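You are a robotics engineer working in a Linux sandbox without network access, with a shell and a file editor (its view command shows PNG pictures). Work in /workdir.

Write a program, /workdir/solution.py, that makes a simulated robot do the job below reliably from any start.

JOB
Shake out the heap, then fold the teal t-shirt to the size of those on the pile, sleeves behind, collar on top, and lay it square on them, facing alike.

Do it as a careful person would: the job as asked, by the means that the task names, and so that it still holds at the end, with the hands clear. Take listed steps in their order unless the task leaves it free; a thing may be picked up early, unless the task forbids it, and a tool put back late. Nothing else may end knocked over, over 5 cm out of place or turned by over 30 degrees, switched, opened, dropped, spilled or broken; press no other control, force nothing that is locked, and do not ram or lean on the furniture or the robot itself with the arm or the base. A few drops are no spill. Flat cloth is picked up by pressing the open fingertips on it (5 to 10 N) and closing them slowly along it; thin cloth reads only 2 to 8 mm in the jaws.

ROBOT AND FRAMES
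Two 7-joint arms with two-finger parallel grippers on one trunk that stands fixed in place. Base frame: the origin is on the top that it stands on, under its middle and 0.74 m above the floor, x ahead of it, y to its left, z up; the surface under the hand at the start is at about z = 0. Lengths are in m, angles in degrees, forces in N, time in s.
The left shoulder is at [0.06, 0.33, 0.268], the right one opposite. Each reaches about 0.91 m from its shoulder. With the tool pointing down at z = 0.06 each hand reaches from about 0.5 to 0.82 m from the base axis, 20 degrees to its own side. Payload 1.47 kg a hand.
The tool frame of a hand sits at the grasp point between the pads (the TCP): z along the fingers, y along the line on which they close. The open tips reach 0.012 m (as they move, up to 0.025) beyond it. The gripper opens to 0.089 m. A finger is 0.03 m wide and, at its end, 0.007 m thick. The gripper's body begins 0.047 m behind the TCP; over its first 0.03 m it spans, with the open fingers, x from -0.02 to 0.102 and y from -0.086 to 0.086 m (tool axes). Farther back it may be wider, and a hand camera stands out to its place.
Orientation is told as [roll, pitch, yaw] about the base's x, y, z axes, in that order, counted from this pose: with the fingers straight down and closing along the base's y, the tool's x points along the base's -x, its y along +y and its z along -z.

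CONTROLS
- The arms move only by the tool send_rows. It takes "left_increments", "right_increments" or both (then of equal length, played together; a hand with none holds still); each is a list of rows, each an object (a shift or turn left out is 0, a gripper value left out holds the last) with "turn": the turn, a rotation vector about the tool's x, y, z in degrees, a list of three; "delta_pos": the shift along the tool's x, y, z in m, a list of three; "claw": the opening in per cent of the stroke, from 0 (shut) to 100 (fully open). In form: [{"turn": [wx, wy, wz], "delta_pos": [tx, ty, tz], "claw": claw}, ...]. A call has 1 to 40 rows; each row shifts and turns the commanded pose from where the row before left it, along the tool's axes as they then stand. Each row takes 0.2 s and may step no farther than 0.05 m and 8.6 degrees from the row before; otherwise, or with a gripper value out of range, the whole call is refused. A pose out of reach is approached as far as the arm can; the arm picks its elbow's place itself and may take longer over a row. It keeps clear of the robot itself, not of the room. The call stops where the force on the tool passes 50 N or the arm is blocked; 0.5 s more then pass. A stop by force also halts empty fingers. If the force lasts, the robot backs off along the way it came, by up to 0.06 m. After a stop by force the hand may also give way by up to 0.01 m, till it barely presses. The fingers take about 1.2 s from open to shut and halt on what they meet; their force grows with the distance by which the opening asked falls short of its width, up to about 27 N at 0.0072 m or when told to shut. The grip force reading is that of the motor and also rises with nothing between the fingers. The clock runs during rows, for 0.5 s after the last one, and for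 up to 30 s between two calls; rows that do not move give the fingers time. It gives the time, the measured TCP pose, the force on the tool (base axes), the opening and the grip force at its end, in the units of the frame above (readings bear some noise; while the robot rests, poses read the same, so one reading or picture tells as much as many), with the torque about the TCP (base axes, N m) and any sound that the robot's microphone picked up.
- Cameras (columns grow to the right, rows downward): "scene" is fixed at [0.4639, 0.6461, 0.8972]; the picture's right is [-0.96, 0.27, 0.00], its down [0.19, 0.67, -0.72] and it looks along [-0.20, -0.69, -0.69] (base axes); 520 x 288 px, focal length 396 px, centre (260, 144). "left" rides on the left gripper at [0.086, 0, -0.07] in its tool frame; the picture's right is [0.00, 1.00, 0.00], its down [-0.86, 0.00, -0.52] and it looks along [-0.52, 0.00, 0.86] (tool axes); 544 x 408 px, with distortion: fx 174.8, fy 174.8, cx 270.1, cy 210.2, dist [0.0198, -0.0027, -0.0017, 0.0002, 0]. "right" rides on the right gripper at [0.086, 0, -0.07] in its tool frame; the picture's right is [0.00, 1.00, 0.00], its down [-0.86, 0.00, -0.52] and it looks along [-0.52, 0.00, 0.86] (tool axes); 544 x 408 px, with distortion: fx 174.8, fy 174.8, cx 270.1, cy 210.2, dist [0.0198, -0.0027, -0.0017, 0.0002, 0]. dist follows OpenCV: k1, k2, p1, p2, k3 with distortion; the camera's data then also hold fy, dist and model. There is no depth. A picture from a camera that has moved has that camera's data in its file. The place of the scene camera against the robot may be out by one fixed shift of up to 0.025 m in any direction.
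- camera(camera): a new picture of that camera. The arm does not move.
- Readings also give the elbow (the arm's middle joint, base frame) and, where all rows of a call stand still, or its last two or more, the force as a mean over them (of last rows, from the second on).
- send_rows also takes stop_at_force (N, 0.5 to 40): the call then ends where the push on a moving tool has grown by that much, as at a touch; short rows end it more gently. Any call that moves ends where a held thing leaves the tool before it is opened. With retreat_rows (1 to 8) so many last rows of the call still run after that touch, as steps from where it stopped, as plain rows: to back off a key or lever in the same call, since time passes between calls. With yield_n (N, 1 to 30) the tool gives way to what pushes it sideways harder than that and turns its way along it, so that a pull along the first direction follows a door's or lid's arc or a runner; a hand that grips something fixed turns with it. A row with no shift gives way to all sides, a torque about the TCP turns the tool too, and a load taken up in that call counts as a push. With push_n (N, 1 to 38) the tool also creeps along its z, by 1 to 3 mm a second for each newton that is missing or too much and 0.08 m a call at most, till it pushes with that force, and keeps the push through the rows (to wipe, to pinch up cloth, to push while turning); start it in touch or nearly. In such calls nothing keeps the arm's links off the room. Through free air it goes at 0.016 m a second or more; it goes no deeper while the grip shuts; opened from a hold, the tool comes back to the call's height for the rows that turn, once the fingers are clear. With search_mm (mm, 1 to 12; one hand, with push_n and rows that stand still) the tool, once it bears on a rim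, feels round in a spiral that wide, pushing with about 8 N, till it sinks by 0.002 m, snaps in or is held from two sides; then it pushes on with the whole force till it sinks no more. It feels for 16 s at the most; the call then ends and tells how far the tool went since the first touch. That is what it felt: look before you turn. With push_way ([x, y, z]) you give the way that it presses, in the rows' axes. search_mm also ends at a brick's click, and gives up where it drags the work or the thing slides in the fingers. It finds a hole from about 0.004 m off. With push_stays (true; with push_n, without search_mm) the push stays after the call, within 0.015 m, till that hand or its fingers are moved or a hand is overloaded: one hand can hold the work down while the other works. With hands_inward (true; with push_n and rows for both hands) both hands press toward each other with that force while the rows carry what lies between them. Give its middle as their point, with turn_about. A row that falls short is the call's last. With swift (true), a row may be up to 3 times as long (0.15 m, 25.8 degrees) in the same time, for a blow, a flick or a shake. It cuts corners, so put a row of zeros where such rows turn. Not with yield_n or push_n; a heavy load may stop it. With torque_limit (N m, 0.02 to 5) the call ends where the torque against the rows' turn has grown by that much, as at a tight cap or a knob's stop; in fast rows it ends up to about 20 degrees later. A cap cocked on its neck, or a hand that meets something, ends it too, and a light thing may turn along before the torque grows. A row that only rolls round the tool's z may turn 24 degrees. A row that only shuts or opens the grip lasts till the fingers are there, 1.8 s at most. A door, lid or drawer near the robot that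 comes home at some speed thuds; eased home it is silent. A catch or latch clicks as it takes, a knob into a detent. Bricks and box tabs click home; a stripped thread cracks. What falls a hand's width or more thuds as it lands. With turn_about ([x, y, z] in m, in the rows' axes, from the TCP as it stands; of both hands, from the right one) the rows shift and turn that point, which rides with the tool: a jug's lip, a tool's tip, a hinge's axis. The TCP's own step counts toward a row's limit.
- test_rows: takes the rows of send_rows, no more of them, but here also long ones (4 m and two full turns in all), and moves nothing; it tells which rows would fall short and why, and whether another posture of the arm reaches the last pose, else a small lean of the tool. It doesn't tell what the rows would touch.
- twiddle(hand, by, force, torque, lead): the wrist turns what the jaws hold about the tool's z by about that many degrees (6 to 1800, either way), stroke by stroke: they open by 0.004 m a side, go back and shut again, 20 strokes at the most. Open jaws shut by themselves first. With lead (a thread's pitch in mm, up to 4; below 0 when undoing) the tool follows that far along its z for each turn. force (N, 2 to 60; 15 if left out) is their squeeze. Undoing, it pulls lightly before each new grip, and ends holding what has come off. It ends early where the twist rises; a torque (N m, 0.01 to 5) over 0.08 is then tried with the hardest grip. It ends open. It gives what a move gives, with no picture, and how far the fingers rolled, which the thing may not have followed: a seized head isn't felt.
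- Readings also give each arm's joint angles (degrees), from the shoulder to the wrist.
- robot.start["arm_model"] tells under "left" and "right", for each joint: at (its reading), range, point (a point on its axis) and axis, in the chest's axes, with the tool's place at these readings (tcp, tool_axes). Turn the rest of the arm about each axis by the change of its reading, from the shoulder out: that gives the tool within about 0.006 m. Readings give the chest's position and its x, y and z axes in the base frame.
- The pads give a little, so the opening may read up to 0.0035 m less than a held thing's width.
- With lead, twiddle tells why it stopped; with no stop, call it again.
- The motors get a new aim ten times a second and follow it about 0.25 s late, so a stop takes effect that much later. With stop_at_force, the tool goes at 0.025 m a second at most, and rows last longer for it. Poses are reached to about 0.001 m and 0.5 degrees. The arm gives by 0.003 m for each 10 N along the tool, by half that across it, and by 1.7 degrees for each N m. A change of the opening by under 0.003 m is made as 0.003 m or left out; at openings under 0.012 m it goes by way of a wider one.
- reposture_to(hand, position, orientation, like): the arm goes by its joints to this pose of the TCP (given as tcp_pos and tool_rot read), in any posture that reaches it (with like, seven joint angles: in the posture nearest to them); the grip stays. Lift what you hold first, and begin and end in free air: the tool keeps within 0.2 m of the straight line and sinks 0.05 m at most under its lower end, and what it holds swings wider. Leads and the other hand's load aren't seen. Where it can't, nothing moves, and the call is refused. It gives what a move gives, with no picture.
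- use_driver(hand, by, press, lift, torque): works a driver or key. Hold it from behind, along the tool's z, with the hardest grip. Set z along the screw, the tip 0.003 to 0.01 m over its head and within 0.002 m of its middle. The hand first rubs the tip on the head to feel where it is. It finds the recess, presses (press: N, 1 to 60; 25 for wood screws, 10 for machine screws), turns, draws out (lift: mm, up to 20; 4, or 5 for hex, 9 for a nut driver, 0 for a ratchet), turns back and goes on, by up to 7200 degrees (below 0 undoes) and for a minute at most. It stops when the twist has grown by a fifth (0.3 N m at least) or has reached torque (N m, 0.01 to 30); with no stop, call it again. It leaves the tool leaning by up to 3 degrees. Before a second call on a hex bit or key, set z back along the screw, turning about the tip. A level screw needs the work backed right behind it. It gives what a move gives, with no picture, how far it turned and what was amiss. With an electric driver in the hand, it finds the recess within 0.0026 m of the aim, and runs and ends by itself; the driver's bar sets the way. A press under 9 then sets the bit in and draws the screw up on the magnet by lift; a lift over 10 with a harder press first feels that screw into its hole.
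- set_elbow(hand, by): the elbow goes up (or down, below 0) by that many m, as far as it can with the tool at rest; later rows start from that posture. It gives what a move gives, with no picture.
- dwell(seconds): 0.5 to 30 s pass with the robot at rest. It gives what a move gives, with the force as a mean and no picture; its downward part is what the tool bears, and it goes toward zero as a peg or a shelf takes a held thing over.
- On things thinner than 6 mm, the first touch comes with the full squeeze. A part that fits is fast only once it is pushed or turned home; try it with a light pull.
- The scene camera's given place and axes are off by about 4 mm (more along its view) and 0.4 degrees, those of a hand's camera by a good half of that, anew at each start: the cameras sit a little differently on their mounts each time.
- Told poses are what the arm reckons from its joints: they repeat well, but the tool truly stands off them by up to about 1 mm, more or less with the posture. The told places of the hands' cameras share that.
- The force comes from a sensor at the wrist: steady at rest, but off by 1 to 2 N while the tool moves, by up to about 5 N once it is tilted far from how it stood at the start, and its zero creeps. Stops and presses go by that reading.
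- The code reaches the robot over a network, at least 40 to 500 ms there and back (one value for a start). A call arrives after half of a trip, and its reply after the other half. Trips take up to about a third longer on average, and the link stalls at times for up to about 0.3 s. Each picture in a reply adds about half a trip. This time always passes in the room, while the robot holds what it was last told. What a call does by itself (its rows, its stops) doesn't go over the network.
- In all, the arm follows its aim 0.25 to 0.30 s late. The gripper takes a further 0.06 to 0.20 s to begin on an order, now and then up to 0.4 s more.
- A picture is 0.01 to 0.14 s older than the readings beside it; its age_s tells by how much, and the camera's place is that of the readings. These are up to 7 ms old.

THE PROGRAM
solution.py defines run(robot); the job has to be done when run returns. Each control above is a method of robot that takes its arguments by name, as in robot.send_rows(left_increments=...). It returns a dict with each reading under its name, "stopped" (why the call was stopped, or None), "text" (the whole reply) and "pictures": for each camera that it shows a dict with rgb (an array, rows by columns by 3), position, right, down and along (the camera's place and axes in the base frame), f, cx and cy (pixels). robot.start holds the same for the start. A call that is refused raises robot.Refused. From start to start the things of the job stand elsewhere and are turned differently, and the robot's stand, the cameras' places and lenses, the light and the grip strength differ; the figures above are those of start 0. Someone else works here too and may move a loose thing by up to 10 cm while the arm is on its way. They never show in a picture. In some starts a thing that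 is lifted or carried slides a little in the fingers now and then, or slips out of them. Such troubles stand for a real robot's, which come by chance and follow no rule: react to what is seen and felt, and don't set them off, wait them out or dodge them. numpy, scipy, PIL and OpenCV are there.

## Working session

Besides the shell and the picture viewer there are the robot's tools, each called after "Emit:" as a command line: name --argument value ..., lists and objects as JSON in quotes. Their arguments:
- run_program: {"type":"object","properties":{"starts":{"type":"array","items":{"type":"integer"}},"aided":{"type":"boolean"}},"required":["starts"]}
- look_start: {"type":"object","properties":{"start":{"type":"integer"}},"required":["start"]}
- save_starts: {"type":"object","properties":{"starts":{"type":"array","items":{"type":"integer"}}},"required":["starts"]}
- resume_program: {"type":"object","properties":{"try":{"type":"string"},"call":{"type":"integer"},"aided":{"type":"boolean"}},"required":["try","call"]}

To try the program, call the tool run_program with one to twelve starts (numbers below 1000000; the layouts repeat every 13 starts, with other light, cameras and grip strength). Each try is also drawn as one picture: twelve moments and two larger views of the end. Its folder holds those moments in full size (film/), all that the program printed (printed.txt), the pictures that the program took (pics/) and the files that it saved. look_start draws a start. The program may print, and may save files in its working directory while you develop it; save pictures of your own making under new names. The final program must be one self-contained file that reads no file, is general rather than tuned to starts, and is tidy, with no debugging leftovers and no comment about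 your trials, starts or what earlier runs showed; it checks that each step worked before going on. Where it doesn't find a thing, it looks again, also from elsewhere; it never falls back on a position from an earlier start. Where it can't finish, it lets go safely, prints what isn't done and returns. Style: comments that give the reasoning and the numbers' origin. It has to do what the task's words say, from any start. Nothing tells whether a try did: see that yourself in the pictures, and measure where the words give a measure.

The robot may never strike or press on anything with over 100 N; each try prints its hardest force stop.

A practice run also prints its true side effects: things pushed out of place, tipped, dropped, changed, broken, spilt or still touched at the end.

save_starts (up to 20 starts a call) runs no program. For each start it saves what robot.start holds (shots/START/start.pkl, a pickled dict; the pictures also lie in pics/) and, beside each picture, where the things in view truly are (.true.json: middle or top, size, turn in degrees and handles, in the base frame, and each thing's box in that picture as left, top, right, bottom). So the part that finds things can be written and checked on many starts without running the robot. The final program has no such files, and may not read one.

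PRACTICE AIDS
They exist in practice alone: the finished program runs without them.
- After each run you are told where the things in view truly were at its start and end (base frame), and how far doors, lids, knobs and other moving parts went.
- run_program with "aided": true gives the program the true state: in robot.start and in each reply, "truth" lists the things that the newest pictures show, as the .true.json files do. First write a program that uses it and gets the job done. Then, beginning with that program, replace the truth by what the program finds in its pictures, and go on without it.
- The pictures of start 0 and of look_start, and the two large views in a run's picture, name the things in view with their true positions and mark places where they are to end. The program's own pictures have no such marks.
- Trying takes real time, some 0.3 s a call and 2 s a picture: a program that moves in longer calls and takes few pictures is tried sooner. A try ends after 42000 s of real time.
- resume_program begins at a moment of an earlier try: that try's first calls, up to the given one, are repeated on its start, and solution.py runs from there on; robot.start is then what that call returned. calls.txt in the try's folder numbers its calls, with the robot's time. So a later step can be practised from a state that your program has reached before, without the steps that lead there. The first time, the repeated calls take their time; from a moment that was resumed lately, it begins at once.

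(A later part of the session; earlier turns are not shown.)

```bash
cd /workdir/dev; cat src/h_worker.py
```

```text
# ---------------------------------------------------------------- looking, taking and letting go

SIDES = {"left": -1, "right": 1}           # which way each hand lies along the table
ANY_TWIST = (0, -30, 30, -60, 60, 90)
V = dict(first=0.04, wide=0.088, lift=0.02, fold=0.003, taper=0.006, narrower=0.01, pitch=45, patience=900, drag=0.005, rise=0.016)


def note(*args, **more):
    pass


class Worker:
    """What all steps of the job are made of."""

    def __init__(self, robot):
        self.room = find_room([robot.start["pictures"][h] for h in HANDS])
        self.body = Body(robot, self.room)
        self.eyes = Eyes(self.body)
        self.misses = 0

    def spot(self, depth, run, z):
        return above(self.room.place(depth, run), z)

    def area(self, depths, runs):
        return np.array([self.room.place(d, r) for d in np.linspace(*depths, 5) for r in np.linspace(*runs, 7)])

    def middle_run(self):
        """Where the shirt is worked on: between the arms, as far as the pile allows."""
        between = np.mean([self.room.run(arm.base) for arm in self.body.arms.values()])
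        return np.clip(min(between, self.room.run(self.room.pile.corners()).min() - 0.25), 0.33, 0.47)

    def look(self, areas, roam=0.09):
        """Pictures of an area for each hand, from at most roam beside its middle."""
        steps = {h: [self.eyes.viewpoints(h, points, roam)] for h, points in areas.items()}
        self.body.begin(self.body.plan(steps, "a look"))
        return [self.eyes.shot(h) for h in areas]

    def halves(self, attempt):
        """The table's halves, to be looked at from another place at each attempt."""
        depths = [(0.1, 0.55), (0.02, 0.35), (0.25, 0.6)][attempt]
        return {"left": self.area(depths, (0.1, 0.55)), "right": self.area(depths, (0.62, 1.08))}

    def find_shirt(self, depths=(0.02, 0.45), roam=0.09, height=0.004):
        """The shirt as it lies beside the pile, or None. Where it is not seen whole, the free hands
        look from elsewhere."""
        middle = self.middle_run()
        areas = {h: self.area(depths, (middle - side * 0.09, middle + side * 0.28)) for h, side in SIDES.items()}
        for attempt in range(3):
            shots = self.look({h: a for h, a in areas.items() if h not in self.body.holding}, roam)
            view = TopView(self.room, shots, height)
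            parts = [mask for mask, wood in view.cloth_parts(self.room.pile.outside(view.xy) < 0.012) if wood < 0.2]
            areas, roam = self.halves(attempt), 0.09
            if parts:
                cloth = Cloth(view, parts[0])
                around = ndimage.binary_dilation(cloth.mask, iterations=3) & ~cloth.mask
                note("view", view=view, cloth=cloth, seen=view.seen[around].mean())
                if view.seen[around].mean() > (0.6 if self.body.holding else 0.97) or attempt == 2:
                    return cloth
                some = cloth.points[::len(cloth.points) // 30]
                areas = {h: some + 0.08 * (1 + attempt) * side * -self.room.left for h, side in SIDES.items()}
        return None

    def find_pile(self):
        """Measures the pile from above, searching the table for it where need be."""
        corners = self.room.pile.corners() if self.room.pile else None
        for attempt in range(3):
            if corners is None:
                view = TopView(self.room, self.look(self.halves(attempt)), 0.04)
                on_wood = [mask for mask, wood in view.cloth_parts() if wood > 0.2]
                if not on_wood:
                    continue
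                corners = cv2.boxPoints(cv2.minAreaRect(view.xy[on_wood[0]].astype(np.float32)))
            try:
                self.room.pile = Pile(self.room, self.look_down_on(corners, 1.3))
                note("pile", pile=self.room.pile)
                return self.room.pile
            except Failure as failure:
                note("no pile", why=failure)
                corners = None
        raise Failure("the pile was not found")

    def look_down_on(self, corners, scale):
        """Pictures of a rectangle enlarged by scale: from straight above, and from a little aside."""
        body, middle = self.body, corners.mean(0)
        rim = np.vstack(np.linspace(corners, np.roll(corners, 1, 0), 4)) - middle
        points = middle + np.vstack([rim * size for size in np.linspace(1.1, scale, 3)])
        hands = sorted(HANDS, key=lambda h: np.linalg.norm(middle - body.arms[h].base))
        hand, plan = self.first_with_room(((h, {h: [self.eyes.viewpoints(h, points, roam)]})
                                           for roam in (0.025, 0.05) for h in hands), "a look at the pile")
        body.begin(plan)
        shots = [self.eyes.shot(hand)]
        plan = body.plan({hand: [self.eyes.sidestep(hand, middle + np.vstack([0.3 * rim, 0.7 * rim]))]}, "a second look")
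        body.begin(plan)
        body.go(plan.legs, rest=1)
        return shots + [self.eyes.shot(hand)]

    def inset(self):
        """How far within an edge to pinch: half the opening and a little, more after a miss."""
        return 0.021 + 0.004 * (self.misses % 3)

    def take(self, plan, pinches):
        """Goes to the pinches with which plan begins, and makes them."""
        self.body.begin(plan)
        if any(p.opening > 0.06 for p in pinches.values()):
            self.body.grip({h: p.opening for h, p in pinches.items()})
        self.body.go(plan.legs[:1], {h: p.opening for h, p in pinches.items()})
        self.close(pinches)

    def close(self, pinches):
        """Presses the open fingers on the cloth with 8 N, and closes them slowly along it."""
        body = self.body
        rows = max(7, int(max(p.opening for p in pinches.values()) / 0.004) - 2)
        # Four rows pass till the fingers bear on the cloth. Rows that stand still would each wait
        # for the fingers, so the hand rubs to and fro by a millimetre.
        shut = np.concatenate([np.zeros(3), np.linspace(0, 1, rows), np.ones(2)])
        rub = 0.0006 * (-1) ** np.arange(len(shut))
        # The hand makes up for the fingers' swing, a row later as they follow later.
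        late = np.concatenate([[0], shut[:-1]])
        paths = {}
        for hand, pinch in pinches.items():
            closing = pose_axes(body.aim[hand])[:2, 1]
            inward = -closing * np.sign(closing @ pinch.out)
            paths[hand] = np.tile(body.aim[hand], (len(shut), 1))
            paths[hand][:, :2] += np.outer(late * pinch.reach, inward) + np.outer(rub, across(inward))
            paths[hand][:, 2] += 0.85 * (shortening(pinch.opening) - shortening(pinch.opening * (1 - late)))
            body.taken_at[hand] = body.aim[hand]
        body.holding |= set(pinches)
        body.send(paths, {h: p.opening * (1 - shut) for h, p in pinches.items()}, push_n=8)
        if any(body.gap(h) > 0.012 for h in pinches):
            body.grip({h: 0 for h in pinches})
        self.check_hold(Missed)
        self.misses = 0

    def gather(self, hand, pinch):
        """Lets go of a pinched ridge, which stays as a hump, and makes a wider pinch around it."""
        body, pressed = self.body, self.body.aim[hand]
        body.go([{hand: [pressed + pose((0, 0), V["lift"])]}])
        body.grip({hand: pinch.opening})
        note("hump", photos=True)
        body.go([{hand: [pressed + pose((0, 0), 0.004 + pinch.HOVER - shortening(pinch.opening))]}])
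        self.close({hand: pinch})

    def check_hold(self, failure=Failure):
        # Empty jaws read 0, and a single sheet pinched double 1.6 mm.
        for hand in self.body.holding:
            if self.body.gap(hand) < 0.0006:
                raise failure(f"the {hand} hand holds no cloth")

    def carry(self, legs, **options):
        self.body.go(legs, **options)
        self.check_hold()

    def shake(self, leg):
        """Plays each of a leg's waypoints as one swift row."""
        stopped = self.body.send({h: np.vstack([way, way[-1]]) for h, way in leg.items()}, swift=True)
        if stopped:
            raise Failure(stopped)
        self.check_hold()

    def release(self, hands=HANDS, depth=0.03):
        """Opens the hands that hold, and draws them back out of the cloth and up."""
        body, steps = self.body, {}
        for hand in sorted(body.holding & set(hands)):
            back = body.aim[hand][:3] - depth * pose_axes(body.aim[hand])[:, 2]
            ends = np.array([above(shift, z) for shift in leans(0.03, 0.06) for z in (CLEAR, CLEAR + 0.06)])
            steps[hand] = [Step([[back, above(back[:2] + end[:2], max(back[2], end[2]))] for end in ends],
                                20 * (np.linalg.norm(ends[:, :2], axis=1) - ends[:, 2]))]
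        if steps:
            # Fingers that opened wide at once would shove the cloth.
            body.grip({h: min(READY, body.gap(h) + 0.018) for h in steps})
            body.holding -= set(steps)
            body.move(body.search(steps).legs)
            body.grip({h: READY for h in steps})

    def let_go(self):
        """Lowers whatever is held onto the free part of the table, and opens the hands."""
        body = self.body
        self.release([h for h in HANDS if body.gap(h) < 0.0006])
        raised = [h for h in HANDS if h in body.holding and body.aim[h][2] > 0.12]
        for depth in (0.18, 0.28) if raised else ():
            plan = body.search({h: [through([self.spot(depth, np.clip(self.room.run(body.aim[h]), 0.2, 0.58), 0.08)],
                                            0, range(-120, 121, 60), LOW_LEANS, 0.1)] for h in raised})
            if plan.margin >= body.LEAST_MARGIN:
                with suppress(Failure):
                    body.begin(plan)
                    body.go(plan.legs)
                    break
        self.release()

    def first_with_room(self, options, what, enough=0.008):
        """The first of options (pairs of a label and steps) that leaves enough room, or else the
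        cheapest; gives its label and plan."""
        found = []
        for label, steps in options:
            plan = self.body.search(steps)
            note("plan", what=what, margin=plan.margin, cost=plan.cost)
            if plan.margin >= enough:
                return label, plan
            if plan.margin >= self.body.LEAST_MARGIN:
                found.append((label, plan))
        if not found:
            raise Failure(f"the arms have no room for {what}")
        return min(found, key=lambda f: f[1].cost)
```

```bash
cd /workdir/dev; cat src/i_job.py; cat harness.py build.sh all.sh mkh.py var1.py
```

```text
# ---------------------------------------------------------------- the job

class Job(Worker):
    """Shakes the shirt out, lays it flat, folds its sides under, and halves it on the way to the pile.

    Each stage first looks whether the stage before has worked, then does its part, and returns
    the next stage."""

    def __init__(self, robot):
        super().__init__(robot)
        self.turnings = 0        # since the shirt was last shaken out
        self.setbacks = 0
        # Once the shirt has been laid down by one side: the ways to its hem and to its other side.
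        self.to_hem = self.to_free = None
        self.creased = False     # whether it was then held along a crease

    # ---- shaking out

    def hang(self, cloth, tips):
        """The left hand lifts the shirt by one of tips, shakes it, and trails it along the table."""
        middle = self.middle_run()

        def option(tip, beyond):
            grasp, out = cloth.tip_near(tip, self.inset())
            pinch = Pinch(grasp, across(out), READY, twists=ANY_TWIST, surface=0.006)
            # The shirt is 0.5 m long from corner to corner.
            top = self.spot(0.17, middle + beyond, 0.5)

            def to(point, choices=HIGH_LEANS, weight=0.2):
                return through([point], 0, (-90, 0, 90), choices, weight)

            return pinch, {"left": [
                pinch.approach(),
                through([above(0.7 * grasp + 0.3 * self.room.place(0.17, middle), 0.22)], 0, (-50, 0, 50), HIGH_LEANS, 0.3),
                to(self.spot(0.17, middle, 0.42)), to(top), Step([[top - [0, 0, 0.11], top] * 3]),
                to(self.spot(0.16, middle - 0.05, 0.27)), to(self.spot(0.15, middle - 0.29, 0.03), LOW_LEANS, 0.5)]}

        pinch, plan = self.first_with_room((option(tip, beyond) for tip in tips for beyond in (0.2, 0.14)),
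                                           "lifting the shirt")
        self.take(plan, {"left": pinch})
        self.carry(plan.legs[1:4], speed=0.35)
        self.shake(plan.legs[4])
        note("hung")
        self.carry(plan.legs[5:], speed=0.3)
        note("trailed")

    def shake_out(self, cloth):
        """Hangs the shirt from one end after another, and spreads it between the last two.

        What trails farthest behind the hand is a sleeve or a corner of the hem. Spread between a
        sleeve and the opposite corner, the shirt shows its collar and one whole side."""
        self.turnings, self.to_hem = 0, None
        # Tips at the wall are those that were held last time, and one that gave trouble is passed over.
        tips = sorted(cloth.sharpest(), key=lambda tip: self.room.depth(tip) < 0.14)[self.setbacks % 3:]
        for _ in range(4):
            if not self.body.holding:
                self.hang(cloth, tips)
            cloth = self.find_shirt((0.03, 0.3))
            if cloth is None:
                break
            end = cloth.farthest(-self.room.left)
            # From a true end it trails 0.37 m or more.
            length = np.linalg.norm(end - self.body.aim["left"][:2])
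            note("length", length=length)
            if length > 0.36:
                grasp, out = cloth.tip_near(end, self.inset())
                try:
                    self.spread({"right": Pinch(grasp, across(out), twists=ANY_TWIST, surface=0.005)}, 0.47, Lay(0.3))
                    return self.flatten
                except Missed:
                    self.misses += 1
                    self.release(["right"])
            else:
                tips = sorted(cloth.sharpest(), key=lambda tip: self.room.run(tip) < self.room.run(end) - 0.06)
                self.release()
        raise Failure("the shirt stays tangled")

    def spread(self, pinches, widest, lay, turns=None):
        """Both hands lift the shirt, pull it taut (widest apart at most), shake it and lay it down.

        turns gives a hand a turn of its own on the way."""
        body, room = self.body, self.room
        held = {h: pinches[h].point if h in pinches else body.aim[h][:2] for h in HANDS}
        width = min(widest, np.linalg.norm(held["left"] - held["right"]))
        turns = {h: wrap(heading(room.left) - heading(held["left"] - held["right"]) + (turns or {}).get(h, 0))
                 for h in HANDS}
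        twists, high = (-35, 0, 35), lay.hanging + 0.035

        def place(hand, width, middle, depth, z):
            return self.spot(depth, middle + SIDES[hand] * width / 2, z)

        def laying(hand, width, middle, front):
            at, depth = partial(place, hand, width, middle), lay.held_at(front)
            first, second, last = ([at(*point) for point in stretch] for stretch in lay.way(front))
            return [Step([[at(depth, high)]]), Step([[at(depth - 0.06 * lay.toward, high - 0.01), at(depth, high)] * 2]),
                    Step([first]), through(second, turns[hand], twists, HIGH_LEANS, 0.7, lay.pitch / 2 * room.ahead),
                    through(last, turns[hand], (-20, 0, 20), LOW_LEANS, 4, lay.pitch * room.ahead)]

        def lifting(hand, middle, front):
            top = place(hand, width, middle, lay.held_at(front), high)
            return [pinches[hand].approach() if hand in pinches else STAY,
                    through([above(0.6 * held[hand] + 0.4 * top[:2], 0.2)], 0.4 * turns[hand], twists, HIGH_LEANS, 0.3),
                    through([top], turns[hand], twists, HIGH_LEANS, 0.5),
                    *laying(hand, max(width, widest - 0.04), middle, front)]

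        (middle, front), plan = self.first_with_room(((s, {h: lifting(h, *s) for h in HANDS}) for s in self.sites(lay.front)),
                                                     "spreading the shirt", body.LEAST_MARGIN)
        self.take(plan, pinches)
        self.carry(plan.legs[1:3], speed=0.3)
        for apart in np.arange(widest, width + 0.005, -0.03):
            plan = body.search({h: [Step([[place(h, apart, middle, lay.held_at(front), high)]])] for h in HANDS})
            if plan.margin >= body.LEAST_MARGIN:
                body.move(plan.legs, speed=0.025, stop_at_force=2.5)
                break
        # Cloth that is laid down stretched would spring back into folds.
        width = np.linalg.norm((body.aim["left"] - body.aim["right"])[:2]) - 0.015
        note("stretched", width=width, site=np.round([middle, front], 3), start=lay.front)
        _, plan = self.first_with_room(((w, {h: laying(h, w, middle, front - less) for h in HANDS})
                                        for w in (width, width - 0.03) for less in (0, 0.03, 0.07)),
                                       "laying the shirt down", body.LEAST_MARGIN)
        body.go(plan.legs[:1])
        self.shake(plan.legs[1])
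        self.carry(plan.legs[2:3], speed=0.03)      # slowly, while the swinging dies down
        note("still", photos=len(pinches) == 2)
        self.carry(plan.legs[3:], speed=0.16)
        note("spread", lay="%s%+d" % ("tuck" if lay.tuck else "flip", lay.toward), pitch=[round(body.aim[h][4:] @ room.ahead) for h in HANDS])
        self.to_free, self.creased = -lay.toward * room.ahead, False
        self.release()

    def sites(self, front):
        """Runs at which both hands might lay the shirt, each with a depth as near to front as may be."""
        room, middle = self.room, self.middle_run()
        shifts = [0, -0.035] + ([0.035] if middle + 0.3 < room.run(room.pile.corners()).min() else [])
        # The shirt has to stay in front of the post or an arm that stands between the hands.
        columns = [np.zeros(2)] + [arm.base for arm in self.body.arms.values()]
        front = min([front] + [room.depth(c) - 0.085 for c in columns if abs(room.run(c) - middle) < 0.2])
        return [(middle + shift, front - less) for less in (0, 0.02, 0.045, 0.09) for shift in shifts]

    # ---- laying it flat

    def flatten(self):
        """Takes the shirt, however it lies, one step nearer to lying face up with its sides folded under."""
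        cloth = self.find_shirt()
        if cloth is None or self.room.run(cloth.centre) > self.middle_run() + 0.17:
            return self.fetch(cloth)
        self.turnings += 1
        if self.to_hem is not None and cloth.print is not None and cloth.area > 0.075 and self.turnings < 9:
            sheet = Sheet(cloth, self.to_hem, self.to_free)
            note("sheet", cloth=cloth, frame=sheet.frame, **sheet.faults())
            if max(sheet.faults().values()) < 1:
                return self.fold_side(sheet)
        match = cloth.match(self.to_free)
        parts = match.parts
        note("match", cloth=cloth, match=match)
        face_up = cloth.print is not None and np.linalg.norm(match.frame.local(cloth.print) - [0, OUTLINE.PRINT]) < 0.05
        # The outline meets a tangle's rim by up to 0.46; a true match shows its collar, and its
        # sleeve or else its side.
        known = (match.score > 0.48 and parts["collar"] + parts["sleeve"] > 1.05
                 or cloth.area > 0.088 and parts["collar"] > 0.7 and parts["side"] > 0.55)
        if cloth.area < 0.062 or self.turnings > 6 or not (match.score > 0.42 if face_up else known and cloth.print is None):
            return self.shake_out(cloth)
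        return self.smooth(cloth, match, face_up)

    def smooth(self, cloth, match, face_up):
        """Hung from one shoulder and the hem's corner below it, the shirt has no part that could
        droop, so it can be laid down flat, and face up."""
        frame = match.frame
        tip = cloth.nearest(frame.at(match.side * (OUTLINE.HALF_WIDTH + 0.03), OUTLINE.LENGTH + 0.04))
        # Where the hem lies folded over on top, the fingers catch that flap, which runs mirrored.
        crease = cloth.flap_on_top(match)
        down = frame.down if crease is None else mirrored(frame.down, crease)
        note("flap", top=crease is not None)
        hem = Pinch(cloth.tip_near(tip, self.inset() - 0.003)[0], across(down), twists=(0, -20, 20, -40, 40), surface=0.005)
        # A sleeve that will lie on top must not cover the print, so its shoulder is taken farther out.
        x, at_hem = 0.11 if face_up else 0.125, self.hand_toward(frame.down)
        outward = np.sign(match.side * frame.side @ self.room.ahead)
        self.spread({at_hem: hem, OTHER[at_hem]: Pinch(self.shoulder(cloth, frame, match.side * x), frame.side, twists=(0, -15, 15))},
                    0.37, Lay(OUTLINE.HALF_SPAN + x, outward if face_up else -outward, face_up),
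                    {at_hem: heading(frame.down) - heading(down)})
        self.to_hem = -SIDES[at_hem] * self.room.left
        return self.flatten

    def hand_toward(self, way):
        return "left" if way @ self.room.left > 0 else "right"

    def shoulder(self, cloth, frame, x):
        edge = cloth.edge(frame.at(x, OUTLINE.top_edge(x)), -frame.down, 0.03)
        return cloth.nearest(edge + (self.inset() + 0.003) * frame.down, 0.016)

    # ---- folding

    def strip_width(self):
        """The width to fold to: less than the pile's, as the creases ease when the shirt is carried."""
        return self.room.pile.width - V["narrower"]

    def fold_side(self, sheet):
        """Takes the flat shirt by both ends of a crease, and folds the side beyond it under."""
        cloth, frame, side, corner = sheet.cloth, sheet.frame, sheet.side, sheet.corner
        at_hem, half = self.hand_toward(frame.down), self.strip_width() / 2
        edge, strays = sheet.crease()
        neck, kite, tip = side * edge.local(np.array([frame.origin, cloth.print, corner.tip]))[:, 0]
        note("crease", strays=strays, neck=neck, kite=kite, tip=tip)

        def pinches(x, hem, **how):
            hem = cloth.edge(hem, frame.down, 0.04) - self.inset() * frame.down
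            return {hand: Pinch(place, side * frame.side, twists=(0, -15, 15), **how)
                    for hand, place in ((at_hem, hem), (OTHER[at_hem], self.shoulder(cloth, frame, side * x)))}

        # The creases run together a little toward the hem, which must not show at the end.
        hem = corner.tip - (OUTLINE.HALF_WIDTH - half + V["taper"]) * corner.out
        if self.creased and strays < 0.012 and abs(neck - half) < 0.018 and abs(kite - half) < 0.022 and tip > 2 * half + 0.02:
            x = (3 * half - neck) / 2
            too_wide = side * edge.local(hem)[0] - (neck + x - 2 * V["taper"])
            self.tuck(pinches(x, hem - max(too_wide, too_wide / 2) * corner.out, one_sided=True), neck + x)
            return self.stack
        self.spread(pinches(half, hem), 0.38, Lay(OUTLINE.HALF_SPAN + half, np.sign(self.to_free @ self.room.ahead), True))
        self.creased = True
        note("first crease")
        return self.flatten

    def tuck(self, pinches, width):
        """Swings the shirt's middle up about its first crease, till the second side hangs free, and
        lays it back on that side."""
        along = unit(pinches["left"].point - pinches["right"].point)
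        out = across(along) * np.sign(across(along) @ self.to_free)
        high = width - V["rise"]
        back = high - 0.03

        def steps(hand):
            # The hands draw apart by a few millimetres, so that the crease between them is straight.
            start = pinches[hand].point - 0.004 * SIDES[hand] * along
            way = [(0.35 * back, 0.65 * high, 0, 0.5), (back, high, 0, 0.5), (0.055, 0.06, -15, 1), (-V["drag"], 0.014, -30, 4)]
            return [pinches[hand].approach()] + [through([above(start - gone * out, z)], 0, (0, -15, 15), LOW_LEANS, weight, pitch * out)
                                                 for gone, z, pitch, weight in way]

        _, plan = self.first_with_room([(0, {h: steps(h) for h in HANDS})], "folding the second side")
        self.take(plan, pinches)
        self.carry(plan.legs[1:3], speed=0.14)
        note("raised", photos=True)
        self.carry(plan.legs[3:], speed=0.12)
        note("spread", lay="second", pitch=[round(self.body.aim[h][4:] @ out) for h in HANDS])
        self.to_free, self.creased = -self.to_free, False
        self.release()

    def unfold(self, cloth):
        """Lifts a badly folded strip by the ends of its first crease, so that it falls open again."""
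        room, out = self.room, self.to_free
        tips = {h: cloth.farthest(unit(out - side * room.left)) for h, side in SIDES.items()}
        self.spread({h: Pinch(cloth.nearest(tip, self.inset()), out, twists=(0, -15, 15), surface=0.005) for h, tip in tips.items()},
                    0.38, Lay(OUTLINE.HALF_SPAN + self.strip_width() / 2 - 0.01, np.sign(out @ room.ahead), True))
        self.turnings = 2
        return self.flatten

    def stack(self):
        """Lifts the strip by its middle, which folds the hem behind, and lays it on the pile."""
        depth = self.room.depth(self.body.aim["left"][:2] + 0.11 * self.to_free)
        cloth = self.find_shirt((depth - 0.13, depth + 0.13), 0.03, 0.009)
        if cloth is None or cloth.print is None:
            return self.flatten
        strip = Strip(cloth, self.to_hem)
        note("measure", width=strip.width, length=strip.length, uneven=strip.uneven, collar=strip.collar)
        if strip.length < 0.38 or strip.width > 0.25:
            return self.flatten
        faults = [abs(strip.width - self.strip_width()), strip.uneven, OUTLINE.LENGTH + 0.005 - strip.length,
                  0.025 if strip.collar is None else abs(strip.collar[0])]
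        if max(faults) > (0.018 if self.body.clock() < V["patience"] / 2 else 0.03):
            return self.unfold(cloth)
        # The upper half has to cover the hem.
        self.to_pile(strip.frame, max(self.find_pile().length + V["fold"], strip.length / 2))
        return self.inspect

    # ---- onto the pile, and off it again

    def round_base(self, hand, start, end):
        """Three places on the way from start to end that keep hanging cloth off the arm's own base."""
        base = self.body.arms[hand].base
        away = np.linspace(start, end, 5)[1:-1] - base
        return base + away * np.maximum(1, 0.25 / np.linalg.norm(away, axis=1))[:, None]

    def way_to_pile(self, hand, turn, start, fold, hanging):
        """Steps that lift the shirt at start, and lay it on the pile from its collar to its fold."""
        pile = self.room.pile
        onward, high = pile.frame.down, pile.top + hanging + 0.045
        # The bend of the fold takes up 0.006 m.
        over = pile.frame.at(0, (pile.length - fold + 0.006) / 2)
        end, via = over + hanging * onward, self.round_base(hand, start, over)

        def to(points, z, share, pitch, weight):
            way = direction(heading(onward) + (share - 1) * turn)
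            choices = pitches(way, range(-60, 31, 15), (-20, -8, 0, 8, 20))
            # A lean to the side would hang the shirt askew.
            return Step(through([above(p, z) for p in points], share * turn, (0,), choices).choices,
                        weight * (((choices @ way + pitch) / 30) ** 2 + (choices @ across(way) / 10) ** 2))

        # Fingers that point toward the collar bend the hanging shirt so that its sides stay shut.
        pitch = V["pitch"]
        return [to([start], hanging / 2, 0, 15, 0.7), to([start], hanging + 0.04, 0, 30, 0.7),
                *(to([place], high, share, 30, 0.5) for place, share in zip(via, (0.25, 0.5, 0.75))),
                to([over + 0.015 * onward], high, 1, pitch, 5), Step([[above(over + 0.015 * onward, high - 0.025)]]),
                to([(over + end) / 2], pile.top + hanging / 2 + 0.025, 1, pitch - 5, 3), to([end], pile.top + 0.03, 1, pitch - 10, 3)]

    def to_pile(self, frame, fold):
        """Lifts the strip by a ridge across it at fold, which folds the hem behind, and lays it on the pile.

        The ridge is gathered so deep that the fingers hold the sleeves beneath it, too."""
        body, pile = self.body, self.room.pile
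        wide = Pinch(frame.at(0, fold), -frame.down, V["wide"], one_sided=V["first"] > 0, surface=0.007, easy_tilt=16)
        first = Pinch(wide.middle, wide.out, V["first"], surface=0.006, easy_tilt=16) if V["first"] else wide
        hanging = fold - (V["first"] + wide.opening) / 2

        def options():
            for hand, arm in body.arms.items():
                # The wrist cannot turn all round, so the longer way may be the only one.
                swing = wrap(heading(pile.middle - arm.base) - heading(wide.point - arm.base))
                for turn in wrap(heading(pile.frame.down) - heading(frame.down)) + np.array([0, -360, 360]):
                    if abs(turn - swing) < 240 and np.linalg.norm(pile.middle - arm.base) < 0.8:
                        way = self.way_to_pile(hand, turn, wide.point, fold, hanging)
                        yield from (((hand, turn), {hand: [first.approach([tilt])] + way}) for tilt in Pinch.TILTS)

        (hand, turn), plan = self.first_with_room(options(), "carrying the folded shirt", 1)
        self.take(plan, {hand: first})
        if V["first"]:
            self.gather(hand, wide)
        note("gathered", gap=body.gap(hand) * 1000, photos=True)
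        at = body.aim[hand][:2]
        with suppress(Failure):
            view = TopView(self.room, self.look({OTHER[hand]: at - np.outer(np.linspace(0.1, 0.2, 5), frame.down)}, 0.12), 0.009)
            ahead = np.arange(0.1, 0.22, 0.002)
            line = at - ahead[:, None, None] * frame.down + np.linspace(-0.06, 0.06, 30)[:, None] * frame.side
            note("hang", view=view, guess=hanging, seen=ahead[(view.at(view.teal, line) > 0.33).sum(1) > 2].max(initial=0))
        plan = body.plan({hand: self.way_to_pile(hand, turn, at, fold, hanging)}, "carrying the folded shirt")
        note("leans", leans=[hand, round(turn)] + [np.round([l[hand][-1, 4:] @ w, l[hand][-1, 4:] @ across(w)]).astype(int).tolist() for l, w in zip(plan.legs, direction(heading(frame.down) + turn * np.array([0, 0, .25, .5, .75, 1, 1, 1, 1])).T)])
        body.begin(plan)
        self.carry(plan.legs[:2], speed=0.14)
        note("lifted", photos=True)
        self.carry(plan.legs[2:6], speed=0.2)
        self.carry(plan.legs[6:7], speed=0.025)      # slowly, while the swinging dies down
        note("over pile", photos=True)
        self.carry(plan.legs[7:], speed=0.1)
        note("on pile", photos=True)
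        self.release(depth=0.06)

    def inspect(self):
        """Looks whether the shirt lies neatly on the pile."""
        pile = self.room.pile
        shots = self.look_down_on(pile.corners(), 1.5)
        note("end", view=TopView(self.room, shots, 0.065))
        packet = Packet(self.room, shots)
        note("packet", thickness=packet.thickness, shift=packet.shift.round(3), collar=packet.collar, overhang=packet.overhang.ravel().round(3))
        if packet.collar is not None and abs(packet.collar[0]) < 0.025 and packet.overhang.max() < 0.025 and packet.thickness > 0.008:
            return None
        if self.body.clock() > V["patience"]:
            return None
        return self.fetch(None)

    def fetch(self, cloth):
        """Brings the shirt back between the arms: from where cloth lies, or else from the pile."""
        room, pile = self.room, self.room.pile
        goal = room.place(0.2, self.middle_run() - 0.05)
        places = [pile.middle + 0.03 * self.misses * direction(130 * self.misses)] if cloth is None else [
            cloth.nearest(cloth.centre, 0.03), cloth.nearest(goal, 0.03)]

        def option(hand, place):
            pinch = Pinch(place, room.left, READY, twists=ANY_TWIST, surface=0.008 + pile.top * (pile.outside(place) == 0))
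            way = [[above(place, 0.28)], [above(p, 0.3) for p in self.round_base(hand, place, goal)]]
            return (hand, pinch), {hand: [pinch.approach()] + [through(w, 0, (-60, 0, 60), HIGH_LEANS, 0.3) for w in way]
                                   + [through([above(goal, 0.08)], 0, (-90, 0, 90), LOW_LEANS, 0.3)]}

        (hand, pinch), plan = self.first_with_room((option(h, p) for p in places for h in HANDS[::-1]), "fetching the shirt")
        self.take(plan, {hand: pinch})
        self.carry(plan.legs[1:])
        note("fetched", photos=True)
        self.release()
        return self.flatten

    def run(self):
        self.body.grip({h: READY for h in HANDS})
        self.find_pile()
        stage = self.flatten
        while stage and self.setbacks < 12 and self.body.clock() < 1500:
            try:
                stage = stage()
            except Missed as failure:
                note("MISSED", why=failure)
                self.misses += 1
                self.setbacks += 1
                self.let_go()
            except Failure as failure:
                note("FAILED", why=failure)
                self.setbacks += 1
                self.turnings += 2
                self.to_free = self.to_hem = None
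                self.let_go()
                stage = self.flatten

COMMON=dict(photos=True,limit=7200)
_A=dict(first=0,wide=.088,fold=-.009); _B=dict(first=.04,wide=.088,fold=.003); _C=dict(first=.055,wide=.08,fold=.003)
VARIANTS={i:dict(v,narrower=n) for i,(v,n) in {
0:(_A,.016),1:(_B,.01),2:(_C,.01),3:(_B,.016),4:(_A,.01),5:(_C,.016),6:(_B,.01),7:(_A,.01),8:(_C,.016),9:(_B,.016),10:(_A,.016),11:(_B,.01),12:(_C,.01)}.items()}

_PILES={0: [43.0, 4.5, 6.5, 95.7, -0.6, 79.8, -130.6, -62.0, -61.2, 33.0, 138.5, 28.7, 97.3, 139.3], 1: [-49.7, -26.3, 11.5, 128.4, 5.2, 77.5, 139.3, 45.2, 6.6, 5.6, 91.8, -0.6, 81.6, -129.2], 2: [67.0, 4.4, -18.9, 95.8, 1.5, 80.0, -132.1, -52.7, -23.7, 15.6, 121.7, 6.3, 81.3, 140.7], 3: [31.3, 15.0, 12.4, 101.1, -3.5, 64.3, -135.2, -63.1, -17.7, 39.0, 128.1, 12.2, 66.2, 149.7], 4: [40.1, 2.7, 7.7, 107.6, -0.4, 69.7, -132.0, -57.4, -60.5, 37.1, 145.4, 32.1, 89.7, 142.6], 5: [-59.4, -33.1, 35.4, 133.3, 19.1, 75.5, 146.5, 47.2, -9.9, 5.0, 112.3, 0.9, 77.6, -128.1], 6: [-23.6, 34.7, 96.6, 93.2, -34.5, 91.1, -106.4, -61.4, -23.4, 30.6, 124.7, 12.0, 76.1, 144.1], 7: [-55.4, -27.6, 27.5, 126.2, 12.6, 79.0, 146.9, 50.9, -5.3, 4.1, 104.2, 0.4, 81.1, -125.1], 8: [35.5, -7.5, 5.6, 115.8, 0.8, 71.7, -139.2, -68.6, -20.9, 40.5, 130.7, 14.6, 66.1, 144.1], 9: [35.9, -6.1, 18.0, 114.7, 1.9, 71.1, -126.9, -70.1, -22.9, 39.8, 125.3, 15.1, 73.3, 143.0], 10: [32.9, 15.9, 11.4, 99.8, -3.4, 64.6, -134.7, -64.3, -25.3, 29.1, 119.1, 12.1, 83.5, 141.0], 11: [54.9, 7.3, -4.7, 103.9, 0.7, 68.7, -130.0, -53.0, -41.5, 26.1, 129.7, 17.0, 88.9, 146.9], 12: [34.3, -4.2, 20.8, 104.6, 1.5, 79.3, -125.2, -56.7, -25.6, 17.9, 121.5, 7.7, 83.1, 138.6]}
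def run(robot):
    L=Logged(robot)
    key=robot.start['left_joint angles']+robot.start['right_joint angles']
    i=min(_PILES,key=lambda k:np.abs(np.subtract(_PILES[k],key)).sum())
    V.update(COMMON); V.update(VARIANTS.get(i,{})); print('layout',i,V)
    try:
        L.job=Job(L); L.job.run()
    except (Failure,SystemExit) as f:
        print('END',f)
    except Exception:
        import traceback; print('CRASH',traceback.format_exc())
#!/bin/bash
# build.sh exp.py : sources + debug + experiment -> solution.py
cd /workdir/dev; cat src/*.py dbg.py "$@" > ../solution.py
#!/bin/bash
cd /workdir/dev; export OMP_NUM_THREADS=1 OPENBLAS_NUM_THREADS=1
python3 fake2.py 0 1 2 3 4 5 6 > /tmp/a.txt 2>&1 & python3 fake2.py 7 8 9 10 11 12 > /tmp/b.txt 2>&1; wait; cat /tmp/a.txt /tmp/b.txt | cut -c1-${W:-260}
"""mkh.py variants.py -> harness.py (picks the variant by the layout's pile position)"""
import sys,pickle
P=pickle.load(open('/workdir/dev/piles.pkl','rb'))
open('/workdir/dev/harness.py','w').write(open(sys.argv[1]).read()+'''
_PILES=%r
def run(robot):
    L=Logged(robot)
    key=robot.start['left_joint angles']+robot.start['right_joint angles']
    i=min(_PILES,key=lambda k:np.abs(np.subtract(_PILES[k],key)).sum())
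    V.update(COMMON); V.update(VARIANTS.get(i,{})); print('layout',i,V)
    try:
        L.job=Job(L); L.job.run()
    except (Failure,SystemExit) as f:
        print('END',f)
    except Exception:
        import traceback; print('CRASH',traceback.format_exc())
'''%{i:(lambda s:list(s['left_joint angles'])+list(s['right_joint angles']))(pickle.load(open(f'/workdir/shots/{i}/start.pkl','rb'))) for i in range(13)})

COMMON=dict(photos=True,limit=7200)
_A=dict(first=0,wide=.088,fold=-.009); _B=dict(first=.04,wide=.088,fold=.003); _C=dict(first=.055,wide=.08,fold=.003)
VARIANTS={i:dict(v,narrower=n) for i,(v,n) in {
0:(_A,.016),1:(_B,.01),2:(_C,.01),3:(_B,.016),4:(_A,.01),5:(_C,.016),6:(_B,.01),7:(_A,.01),8:(_C,.016),9:(_B,.016),10:(_A,.016),11:(_B,.01),12:(_C,.01)}.items()}
```

```bash
cd /workdir/dev; cat dbg.py ed.py sm.py; cat fake2.py; cat vs.py big.py ph.py seq.py
```

```text
# ======== development logging (not part of the final program)
import time as _time, pickle as _pickle
from PIL import Image as _Image
_T0=_time.time()
_LOG=[None]; _R=[None]
def print(*a):
    if _LOG[0] is None: _LOG[0]=open('log.txt','w')
    _LOG[0].write(' '.join(str(x) for x in a)+'\n'); _LOG[0].flush()
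class Logged:
    def __init__(s,robot):
        s.r=robot; s.start=robot.start; s.Refused=robot.Refused; s.n=0; s.truth=robot.start.get('truth'); s.clock=0; _R[0]=s; s.job=None
    def __getattr__(s,name):
        f=getattr(s.r,name)
        def call(**kw):
            if _time.time()-_T0>V.get('limit',1e9)+(900 if s.job and getattr(s.job,'to_hem',None) is not None else 0): raise SystemExit('time limit')
            try: r=f(**kw)
            except s.Refused as e: print('REFUSED',name,str(e)[:150]); raise
            s.n+=1
            if r.get('truth'): s.truth=r['truth']
            if name=='camera': return r
            s.clock=r.get('clock')
            line=f"[{s.n}] t={r.get('clock')} real={_time.time()-_T0:.0f}"+(' repost' if name=='reposture_to' else '')
            for h in HANDS:
                if h+'_increments' in kw or kw.get('hand')==h:
                    line+=f" | {h[0].upper()} {_tab(r[h+'_tcp_pos'])} F{r[h+'_wrist_force']} g{r[h+'_finger_gap']*1000:.1f}"
            if r.get('stopped'): line+=' STOP '+r['stopped'][:110]
            for k in r:
                if 'joints allow' not in k and 'hardest' not in k and 'stops so' not in k and not k.startswith(('left_','right_','chest','stopped')) and k not in('text','pictures','clock','truth','arm_model'): line+=' ## %s: %s'%(k[:50],str(r[k])[:70])
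            print(line)
            with open('state.txt','a') as fh: fh.write(repr({'n':s.n,'kw':kw,**{k:v for k,v in r.items() if k not in('text','pictures')}})+'\n')
            return r
        return call
    def shirt(s):
        for t in s.truth or []:
            if t['name']=='teal t-shirt': return t
def _tab(p):
    j=_R[0].job
    return '(%.3f %.3f %.3f)'%((j.room.depth(p),j.room.run(p),p[2]) if j else tuple(p))
_NV=[0]
def _fmt(v):
    if isinstance(v,(float,np.floating)): return '%.3f'%v
    if isinstance(v,Pile): return 'mid %s w%.3f l%.3f top%.3f yaw%.1f'%(v.middle.round(3),v.width,v.length,v.top,heading(-v.frame.down)-90)
    if isinstance(v,Frame): return _tab([*v.origin,0])+' %.1f'%wrap(heading(v.down)-_R[0].job.room.angle)
    if isinstance(v,Match): return _fmt(v.frame)+' side%d s%.2f '%(v.side,v.score)+' '.join('%.2f'%x for x in v.parts.values())
    if isinstance(v,Cloth): return 'A%.3f print%d'%(v.area,v.print is not None)
    if isinstance(v,dict) and ('collar',1) in v: return ' '.join('%s %.2f %.2f'%(k[:4],v[k,-1],v[k,1]) for k in('collar','shoulder','sleeve','side','hem'))
    return str(v)
def note(tag,view=None,photos=False,**more):
    robot=_R[0]; t=robot.shirt()
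    line='    '+tag+' '+' '.join(f'{k}={_fmt(v)}' for k,v in more.items())
    if tag=='plan': line+=' cpu %.0f'%_time.process_time()
    if t and (not more or view): line+=' | h '+' '.join(_tab(c) for c in t['own_corners'])+' n '+_tab(t['neck'])+f" open {t['lies_open']} top {t['top_z']}"
    if view is not None or (photos and V.get('photos')):
        _NV[0]+=1; name=f"v{_NV[0]:02d}_{tag.replace(' ','_')}"; line+=' -> '+name
    print(line)
    if view is not None:
        im=view.rgb.copy(); pt=lambda m:tuple(int(round(x)) for x in view.cell(np.asarray(m)[:2])[::-1])
        if t:
            for k,c in enumerate(t['own_corners']+[t['neck']]): cv2.putText(im,'hhssn'[k],np.add(pt(c),(-3,3)),0,0.35,(255,255,0),1)
        _Image.fromarray(im).save(name+'.png')
        _pickle.dump({'shots':view.shots,'corner':view.room.corner,'angle':view.room.angle,'truth':t,'all':robot.truth},open(name+'.pkl','wb'))
    elif photos and V.get('photos'):
        ims=[robot.camera(camera=c)['pictures'][c]['rgb'] for c in ('left','right','scene')]
        _Image.fromarray(np.hstack([np.pad(i,[(0,408-min(408,i.shape[0])),(0,0),(0,0)])[:408] for i in ims])).save(name+'.jpg',quality=92)
def sub(p,a,b,n=1):
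    p={'A':'src/a_geometry.py','B':'src/b_pictures.py','C':'src/c_body.py','D':'src/d_sight.py','E':'src/e_steps.py','F':'src/f_shirt.py','G':'src/g_pile.py','H':'src/h_worker.py','I':'src/i_job.py'}.get(p,p)
    s=open(p).read(); assert s.count(a)>=1,(p,a); open(p,'w').write(s.replace(a,b) if n==0 else s.replace(a,b,n))
def between(p,a,b,new):
    import glob; p=glob.glob('src/%s_*.py'%p.lower())[0] if len(p)==1 else p
    s=open(p).read(); i=s.index(a); j=s.index(b,i) if b else len(s); open(p,'w').write(s[:i]+new+s[j:])
"""sm.py NNN : one-line story of each run"""
import sys,glob,re
for f in sorted(glob.glob('/workdir/runs/%s*/log.txt'%sys.argv[1]),key=lambda f:int(f.split('start')[1].split('/')[0])):
    o=[]; L=open(f).read().split('\n'); real=0;t=0
    for l in L:
        s=l.strip().split(' | h')[0].split(' -> ')[0]
        if s.startswith('['):
            real=re.search(r'real=(\d+)',s).group(1); t=re.search(r't=(\d+)',s).group(1)
            if 'STOP' in s and 'force on' not in s: o.append('STOP(%s)'%s.split('STOP')[1][:45])
            if '##' in s and 'hardest' not in s.split('##')[1] and 'stops so' not in s.split('##')[1]: o.append('##'+s.split('##')[1][:30])
        elif s.startswith('length'): o.append('L'+s.split('=')[1][1:4])
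        elif s.startswith('match'): m=re.search(r'A0(\.\d+) print(\d).* s0(\.\d+)',s); o.append('M%s/%s%s'%(m[1],m[3],'p'*int(m[2])))
        elif s.startswith('sheet'): o.append('sh('+','.join(k[:3]+v[:3] for k,v in re.findall(r'(collar|length|hem|corner|print)=([\d.]+)',s) if float(v)>=1)+')')
        elif s.startswith('crease'): o.append('cr('+' '.join(re.findall(r'=-?0(\.\d+)',s))+')')
        elif s.startswith('stretched'): o.append('S'+s.split('=')[1][1:4])
        elif s.startswith('spread'): o.append(s.split('=')[1].split()[0])
        elif s.startswith('flap top=True'): o.append('flap')
        elif s.startswith('measure'): o.append('[%s]'%'x'.join(re.findall(r'=0(\.\d+)',s))+'@%s'%t)
        elif s.startswith(('gathered','hang ','packet','fetched')): o.append(s.upper())
        elif s.startswith(('MISSED','FAILED','END','CRASH','REFUSED','no pile')): o.append(s.replace('why=the ','')[:60])
    print(f.split('/')[-2][9:],'t',t,'real',real,':',' '.join(o))
"""dry run of the whole job: kinematics + a paper-folding stand-in for the cloth"""
import sys,os,fake,pickle,time,glob,json,numpy as np,cv2
R=pickle.load(open('/workdir/dev/rooms.pkl','rb'))
PILES=pickle.load(open('/workdir/dev/piles.pkl','rb'))
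def dry(i,variant={},verbose=False,shift=(0,0),mirror=int(os.environ.get('M',0)),face=int(os.environ.get('FACE',1))):
    os.makedirs('/tmp/fk',exist_ok=True); os.chdir('/tmp/fk'); t0=time.process_time()
    G=fake.load(''.join(open('/workdir/dev/'+f).read() for f in ['dbg.py','why.py'])); log=[]; G['print']=lambda *a:log.append(' '.join(map(str,a)))
    G.setdefault('V',{}).update(variant); r=fake.Fake(i,G); room=G['Room'](R[i]['corner'],R[i]['angle']); P=room.place; F=G['Frame']; d=G['direction']
    c,yaw=PILES[i]; c=np.add(c,shift); pf=F(c,-d(yaw+90)); box=lambda f,w,l,y=0:f.at(np.array([-1,1,1,-1])*w/2,np.array([-1,-1,1,1])*l/2+y)
    H=np.array([p[1:] for p in G['Outline'].HALF]); full=np.vstack([H,(H*[-1,1])[::-1]])
    st={'poly':[np.array([c[:2] for c in [t for t in R[i]['T'].values() if t['name']=='teal t-shirt'][0]['corners']])],'sides':0}
    def render(p):
        im=np.full(p['rgb'].shape,150,np.uint8)
        def paint(poly,z,col):
            dense=np.concatenate([np.linspace(poly[k-1],poly[k],8) for k in range(len(poly))]); u,v,_=G['project'](p,np.column_stack([dense,np.full(len(dense),z)]))
            if ((np.column_stack([dense,np.full(len(dense),z)])-p['position'])@p['along']).min()>0.03: cv2.fillPoly(im,[np.clip(np.stack([u,v],1),-3000,3000).round().astype(np.int32)],col)
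        paint(box(pf,.224,.27),.008,(150,110,70))
        for poly in st['poly']: paint(poly,.003,(35,125,115))
        if st.get('print') is not None: paint(box(F(st['print'],[1,0]),.04,.04),.003,(240,150,30))
        for z in (.012,.025,.038): paint(box(pf,.186,.222),z,(35,125,115))
        paint(box(pf,.045,.045,.025),.05 if st['poly'] else .07,(240,150,30))
        return im
    r.render=render; L=G['Logged'](r); note=G['note']
    def hook(tag,**kw):
        b=L.job.body
        mid=L.job.middle_run() if L.job.room.pile else 0
        if tag=='trailed': st['poly']=[np.array([P(p[0],p[1]+mid-.39) for p in[(.14,.1),(.08,.4),(.16,.53),(.22,.4)]])]; st['n']=0; st['print']=None
        if tag=='spread':
            m=mirror or (1 if i%2 else -1); a,e=(b.aim[h][:2] for h in (('left','right') if m==1 else ('right','left')))
            st['n']+=1; up=face or st['n']>1; k=kw['lay']
            if st['n']==1:
                A,E=np.array([-.225*m,.11]),np.array([.14*m,.405]); f=F([0,0],[0,1]); ang=G['heading'](e-a)-G['heading'](f.at(*E)-f.at(*A)); f=F([0,0],d(90+ang)); f=F((a+e)/2-f.at(*(A+E)/2),f.down)
                pts=np.vstack([H[:11]*[m,1],(H[:7]*[-m,1])[::-1]])
            elif k=='second': f=st['f']; pts=full.copy(); pts[:,0]=np.clip(pts[:,0],-.088,.088)
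            else:
                g=int(k[4:]); x=.12 if st['n']==2 else .088
                dn=-room.left*m; f=F(a-.05*dn-g*x*room.ahead,dn); pts=full.copy(); pts[:,0]=g*m*np.maximum(g*m*pts[:,0],-x)
            st['poly']=[f.at(*pts.T)]; st['f']=f; st['print']=f.at(0,.135) if up else None
        if tag=='on pile':
            st['poly']=[]; st['print']=None
            if os.environ.get('REDO') and not st.get('redone'): st['bad']=.04; st['redone']=1
        if tag=='spread' and kw['lay']=='second' and os.environ.get('REDO') and not st.get('refolded'): st['bad']=.04; st['refolded']=1
        if tag=='fetched': st['poly']=[np.array([P(p[0],p[1]+mid-.39) for p in[(.14,.3),(.08,.4),(.16,.53),(.26,.4)]])]
        if tag=='FAILED': raise SystemExit(str(kw['why']))
        kw.pop('view',None) if tag!='bad pile' else 0; note(tag,**kw)
    G['note']=hook; G['collar_place']=lambda v,f:np.array([st.pop('bad',0),.01])
    try: L.job=G['Job'](L); L.job.run(); res='ok'
    except (G['Failure'],SystemExit) as f: res='FAIL '+str(f)
    plans=[l.split('what=')[1].replace('margin=','').replace('cost=','').split(' cpu')[0].split() for l in log if l.startswith('    plan')]
    c=[p for p in plans if p[0]=='carrying']; plans=[p for p in plans if p[0]!='carrying' and p[1]!='look']+sorted(c,key=lambda p:float(p[-1]))[:3]
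    print(i,res,'t',L.clock,'rep',getattr(r,'reposts',0),'cpu',round(time.process_time()-t0),' '.join('%s:%d/%d'%((p[0] if len(p[0])>3 else p[1])[:4],float(p[-2])*1000,float(p[-1])) for p in plans),flush=True)
    print('    ',' '.join(l.split('site=')[1].replace('start=','').replace('0.','.') for l in log if 'site=' in l),[l.split('leans=')[1].replace(' ','') for l in log if 'leans=' in l][:1],''.join(l.split('pitch=')[1].replace(' ','') for l in log if 'pitch=' in l)) if os.environ.get('SITE') else 0
    if verbose: print('\n'.join(log))
    elif res!='ok': print('\n'.join([l for l in log if 'WHY' in l][-2:])[:700])
if __name__=='__main__':
    var=eval('dict(%s)'%os.environ.get('V',''))
    D={'VARIANTS':{}}
    if os.environ.get('VF'): exec(open(os.environ['VF']).read(),D)
    for i in map(int,sys.argv[1:]): dry(i,{**var,**D['VARIANTS'].get(i,{})},os.environ.get('VERB'))
"""vs.py NNN tag [starts]: prints the last view file after each line with tag (before the next plan/match/measure)"""
import sys,glob,re
def views(run,tag,before=False):
    L=open(run+'/log.txt').read().split('\n'); out=[]; prev=None
    for i,l in enumerate(L):
        if l.strip().startswith('view'): prev=l.split('-> ')[1]
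        if re.search(tag,l):
            v=None
            for m in L[i+1:]:
                m=m.strip()
                if m.startswith('view'): v=m.split('-> ')[1]
                elif v and m.startswith(('match','measure','length','plan')): break
            if v: out+=[run+'/'+x+'.png' for x in ([prev,v] if before else [v])]
    return out
if __name__=='__main__':
    runs=sorted(glob.glob('/workdir/runs/%s*'%sys.argv[1]),key=lambda f:int(f.split('start')[1]))
    print(' '.join(f for r in runs for f in views(r,sys.argv[2],len(sys.argv)>3)))
import fake,pickle,sys,numpy as np,cv2
from PIL import Image
G=fake.load()
def view(f,height=0.004):
    D=pickle.load(open(f,'rb')); room=G['Room'](D['corner'],D['angle']); return G['TopView'](room,D['shots'],height),D
if __name__=='__main__':
    a=sys.argv[1:]; cols=2; px=.0008; size=(.44,.58); z=.003
    while a[0].startswith('-'):
        if a[0]=='-c': cols=int(a[1])
        if a[0]=='-p': px=float(a[1])
        if a[0]=='-s': size=eval(a[1])
        if a[0]=='-z': z=float(a[1])
        a=a[2:]
    ims=[]
    for f in a:
        f=f.replace('/workdir/runs/','').replace('../runs/','').replace('.png','').replace('.pkl','')
        v,D=view('../runs/'+f+'.pkl',z); room=v.room
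        parts=v.cloth_parts(); want=[m for m,w in parts if (w>0.2)==(z>0.03)] or [m for m,w in parts]
        xy=v.xy[want[0]] if want else v.xy[100:101,200]; cd,cr=[(q.min()+q.max())/2 for q in (room.depth(xy),room.run(xy))]
        d,r=np.meshgrid(cd+px*(np.arange(int(size[0]/px))-size[0]/px/2),cr+px*(np.arange(int(size[1]/px))-size[1]/px/2),indexing='ij'); P=np.dstack([room.place(d[...,None],r[...,None]),np.full(d.shape,z)])
        im=np.zeros(d.shape+(3,),np.uint8); best=np.zeros(d.shape)
        for p,h in D['shots']:
            rgb,seen=G['sample'](p,p['rgb'],P,h); ray=p['position']-P; s=seen*ray[...,2]/np.linalg.norm(ray,axis=2); im[s>best]=rgb[s>best]; best=np.maximum(best,s)
        t=G['tealness'](im)>.4; gain=170/max(60,np.median(im[...,1][t])) if t.any() else 1.5
        im=np.clip(im*gain,0,255).astype(np.uint8)
        for x in np.arange(0,size[1],.05): cv2.line(im,(int(x/px),0),(int(x/px),6),(255,0,0))
        cv2.putText(im,f.replace('_start','/').replace('_view',''),(3,im.shape[0]-4),0,.4,(200,0,0),1)
        ims.append(im)
    while len(ims)%cols: ims.append(ims[0]*0)
    Image.fromarray(np.vstack([np.hstack(ims[i:i+cols]) for i in range(0,len(ims),cols)])).save('m.png')
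"""ph.py [-c cols] [-w width] cam(l,r,s) globs..."""
import sys,glob
from PIL import Image,ImageDraw
import numpy as np
a=sys.argv[1:]; cols=4; w=400
while a[0].startswith('-'):
    if a[0]=='-c': cols=int(a[1])
    if a[0]=='-w': w=int(a[1])
    a=a[2:]
ims=[]
for g in a[1:]:
    cams=a[0]
    if ':' in g: g,cams=g.split(':')
    for f in sorted(glob.glob('/workdir/runs/'+g+'*.jpg'))[-1:]:
        I=Image.open(f)
        for c in cams:
            k='lrs'.index(c); i=I.crop((544*k,0,min(I.width,544*(k+1)) if k<2 else I.width,408 if k<2 else 300))
            i=Image.fromarray((255*(np.asarray(i)/255.)**.75).astype(np.uint8)).resize((w,int(i.height*w/i.width)),Image.LANCZOS)
            ImageDraw.Draw(i).text((3,3),f[14:-4].replace('_start','/'),fill=(255,255,0)); ims.append(i)
h=max(i.height for i in ims); W=Image.new('RGB',(w*min(cols,len(ims)),h*((len(ims)+cols-1)//cols)))
for k,i in enumerate(ims): W.paste(i,((k%cols)*w,(k//cols)*h))
W.save('/workdir/dev/m.png')
"""seq.py NNN starts... : views after each spread, one row per start"""
import sys,subprocess,numpy as np
from PIL import Image
from vs import views
rows=[]
for s in sys.argv[2:]:
    f=views('/workdir/runs/%s_start%s'%(sys.argv[1],s),'spread lay')[:6]
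    subprocess.run(['python3','big.py','-c','6','-p','.002','-s','(.44,.54)']+f); rows.append(np.asarray(Image.open('m.png')))
Image.fromarray(np.vstack(rows)).save('m.png')
```

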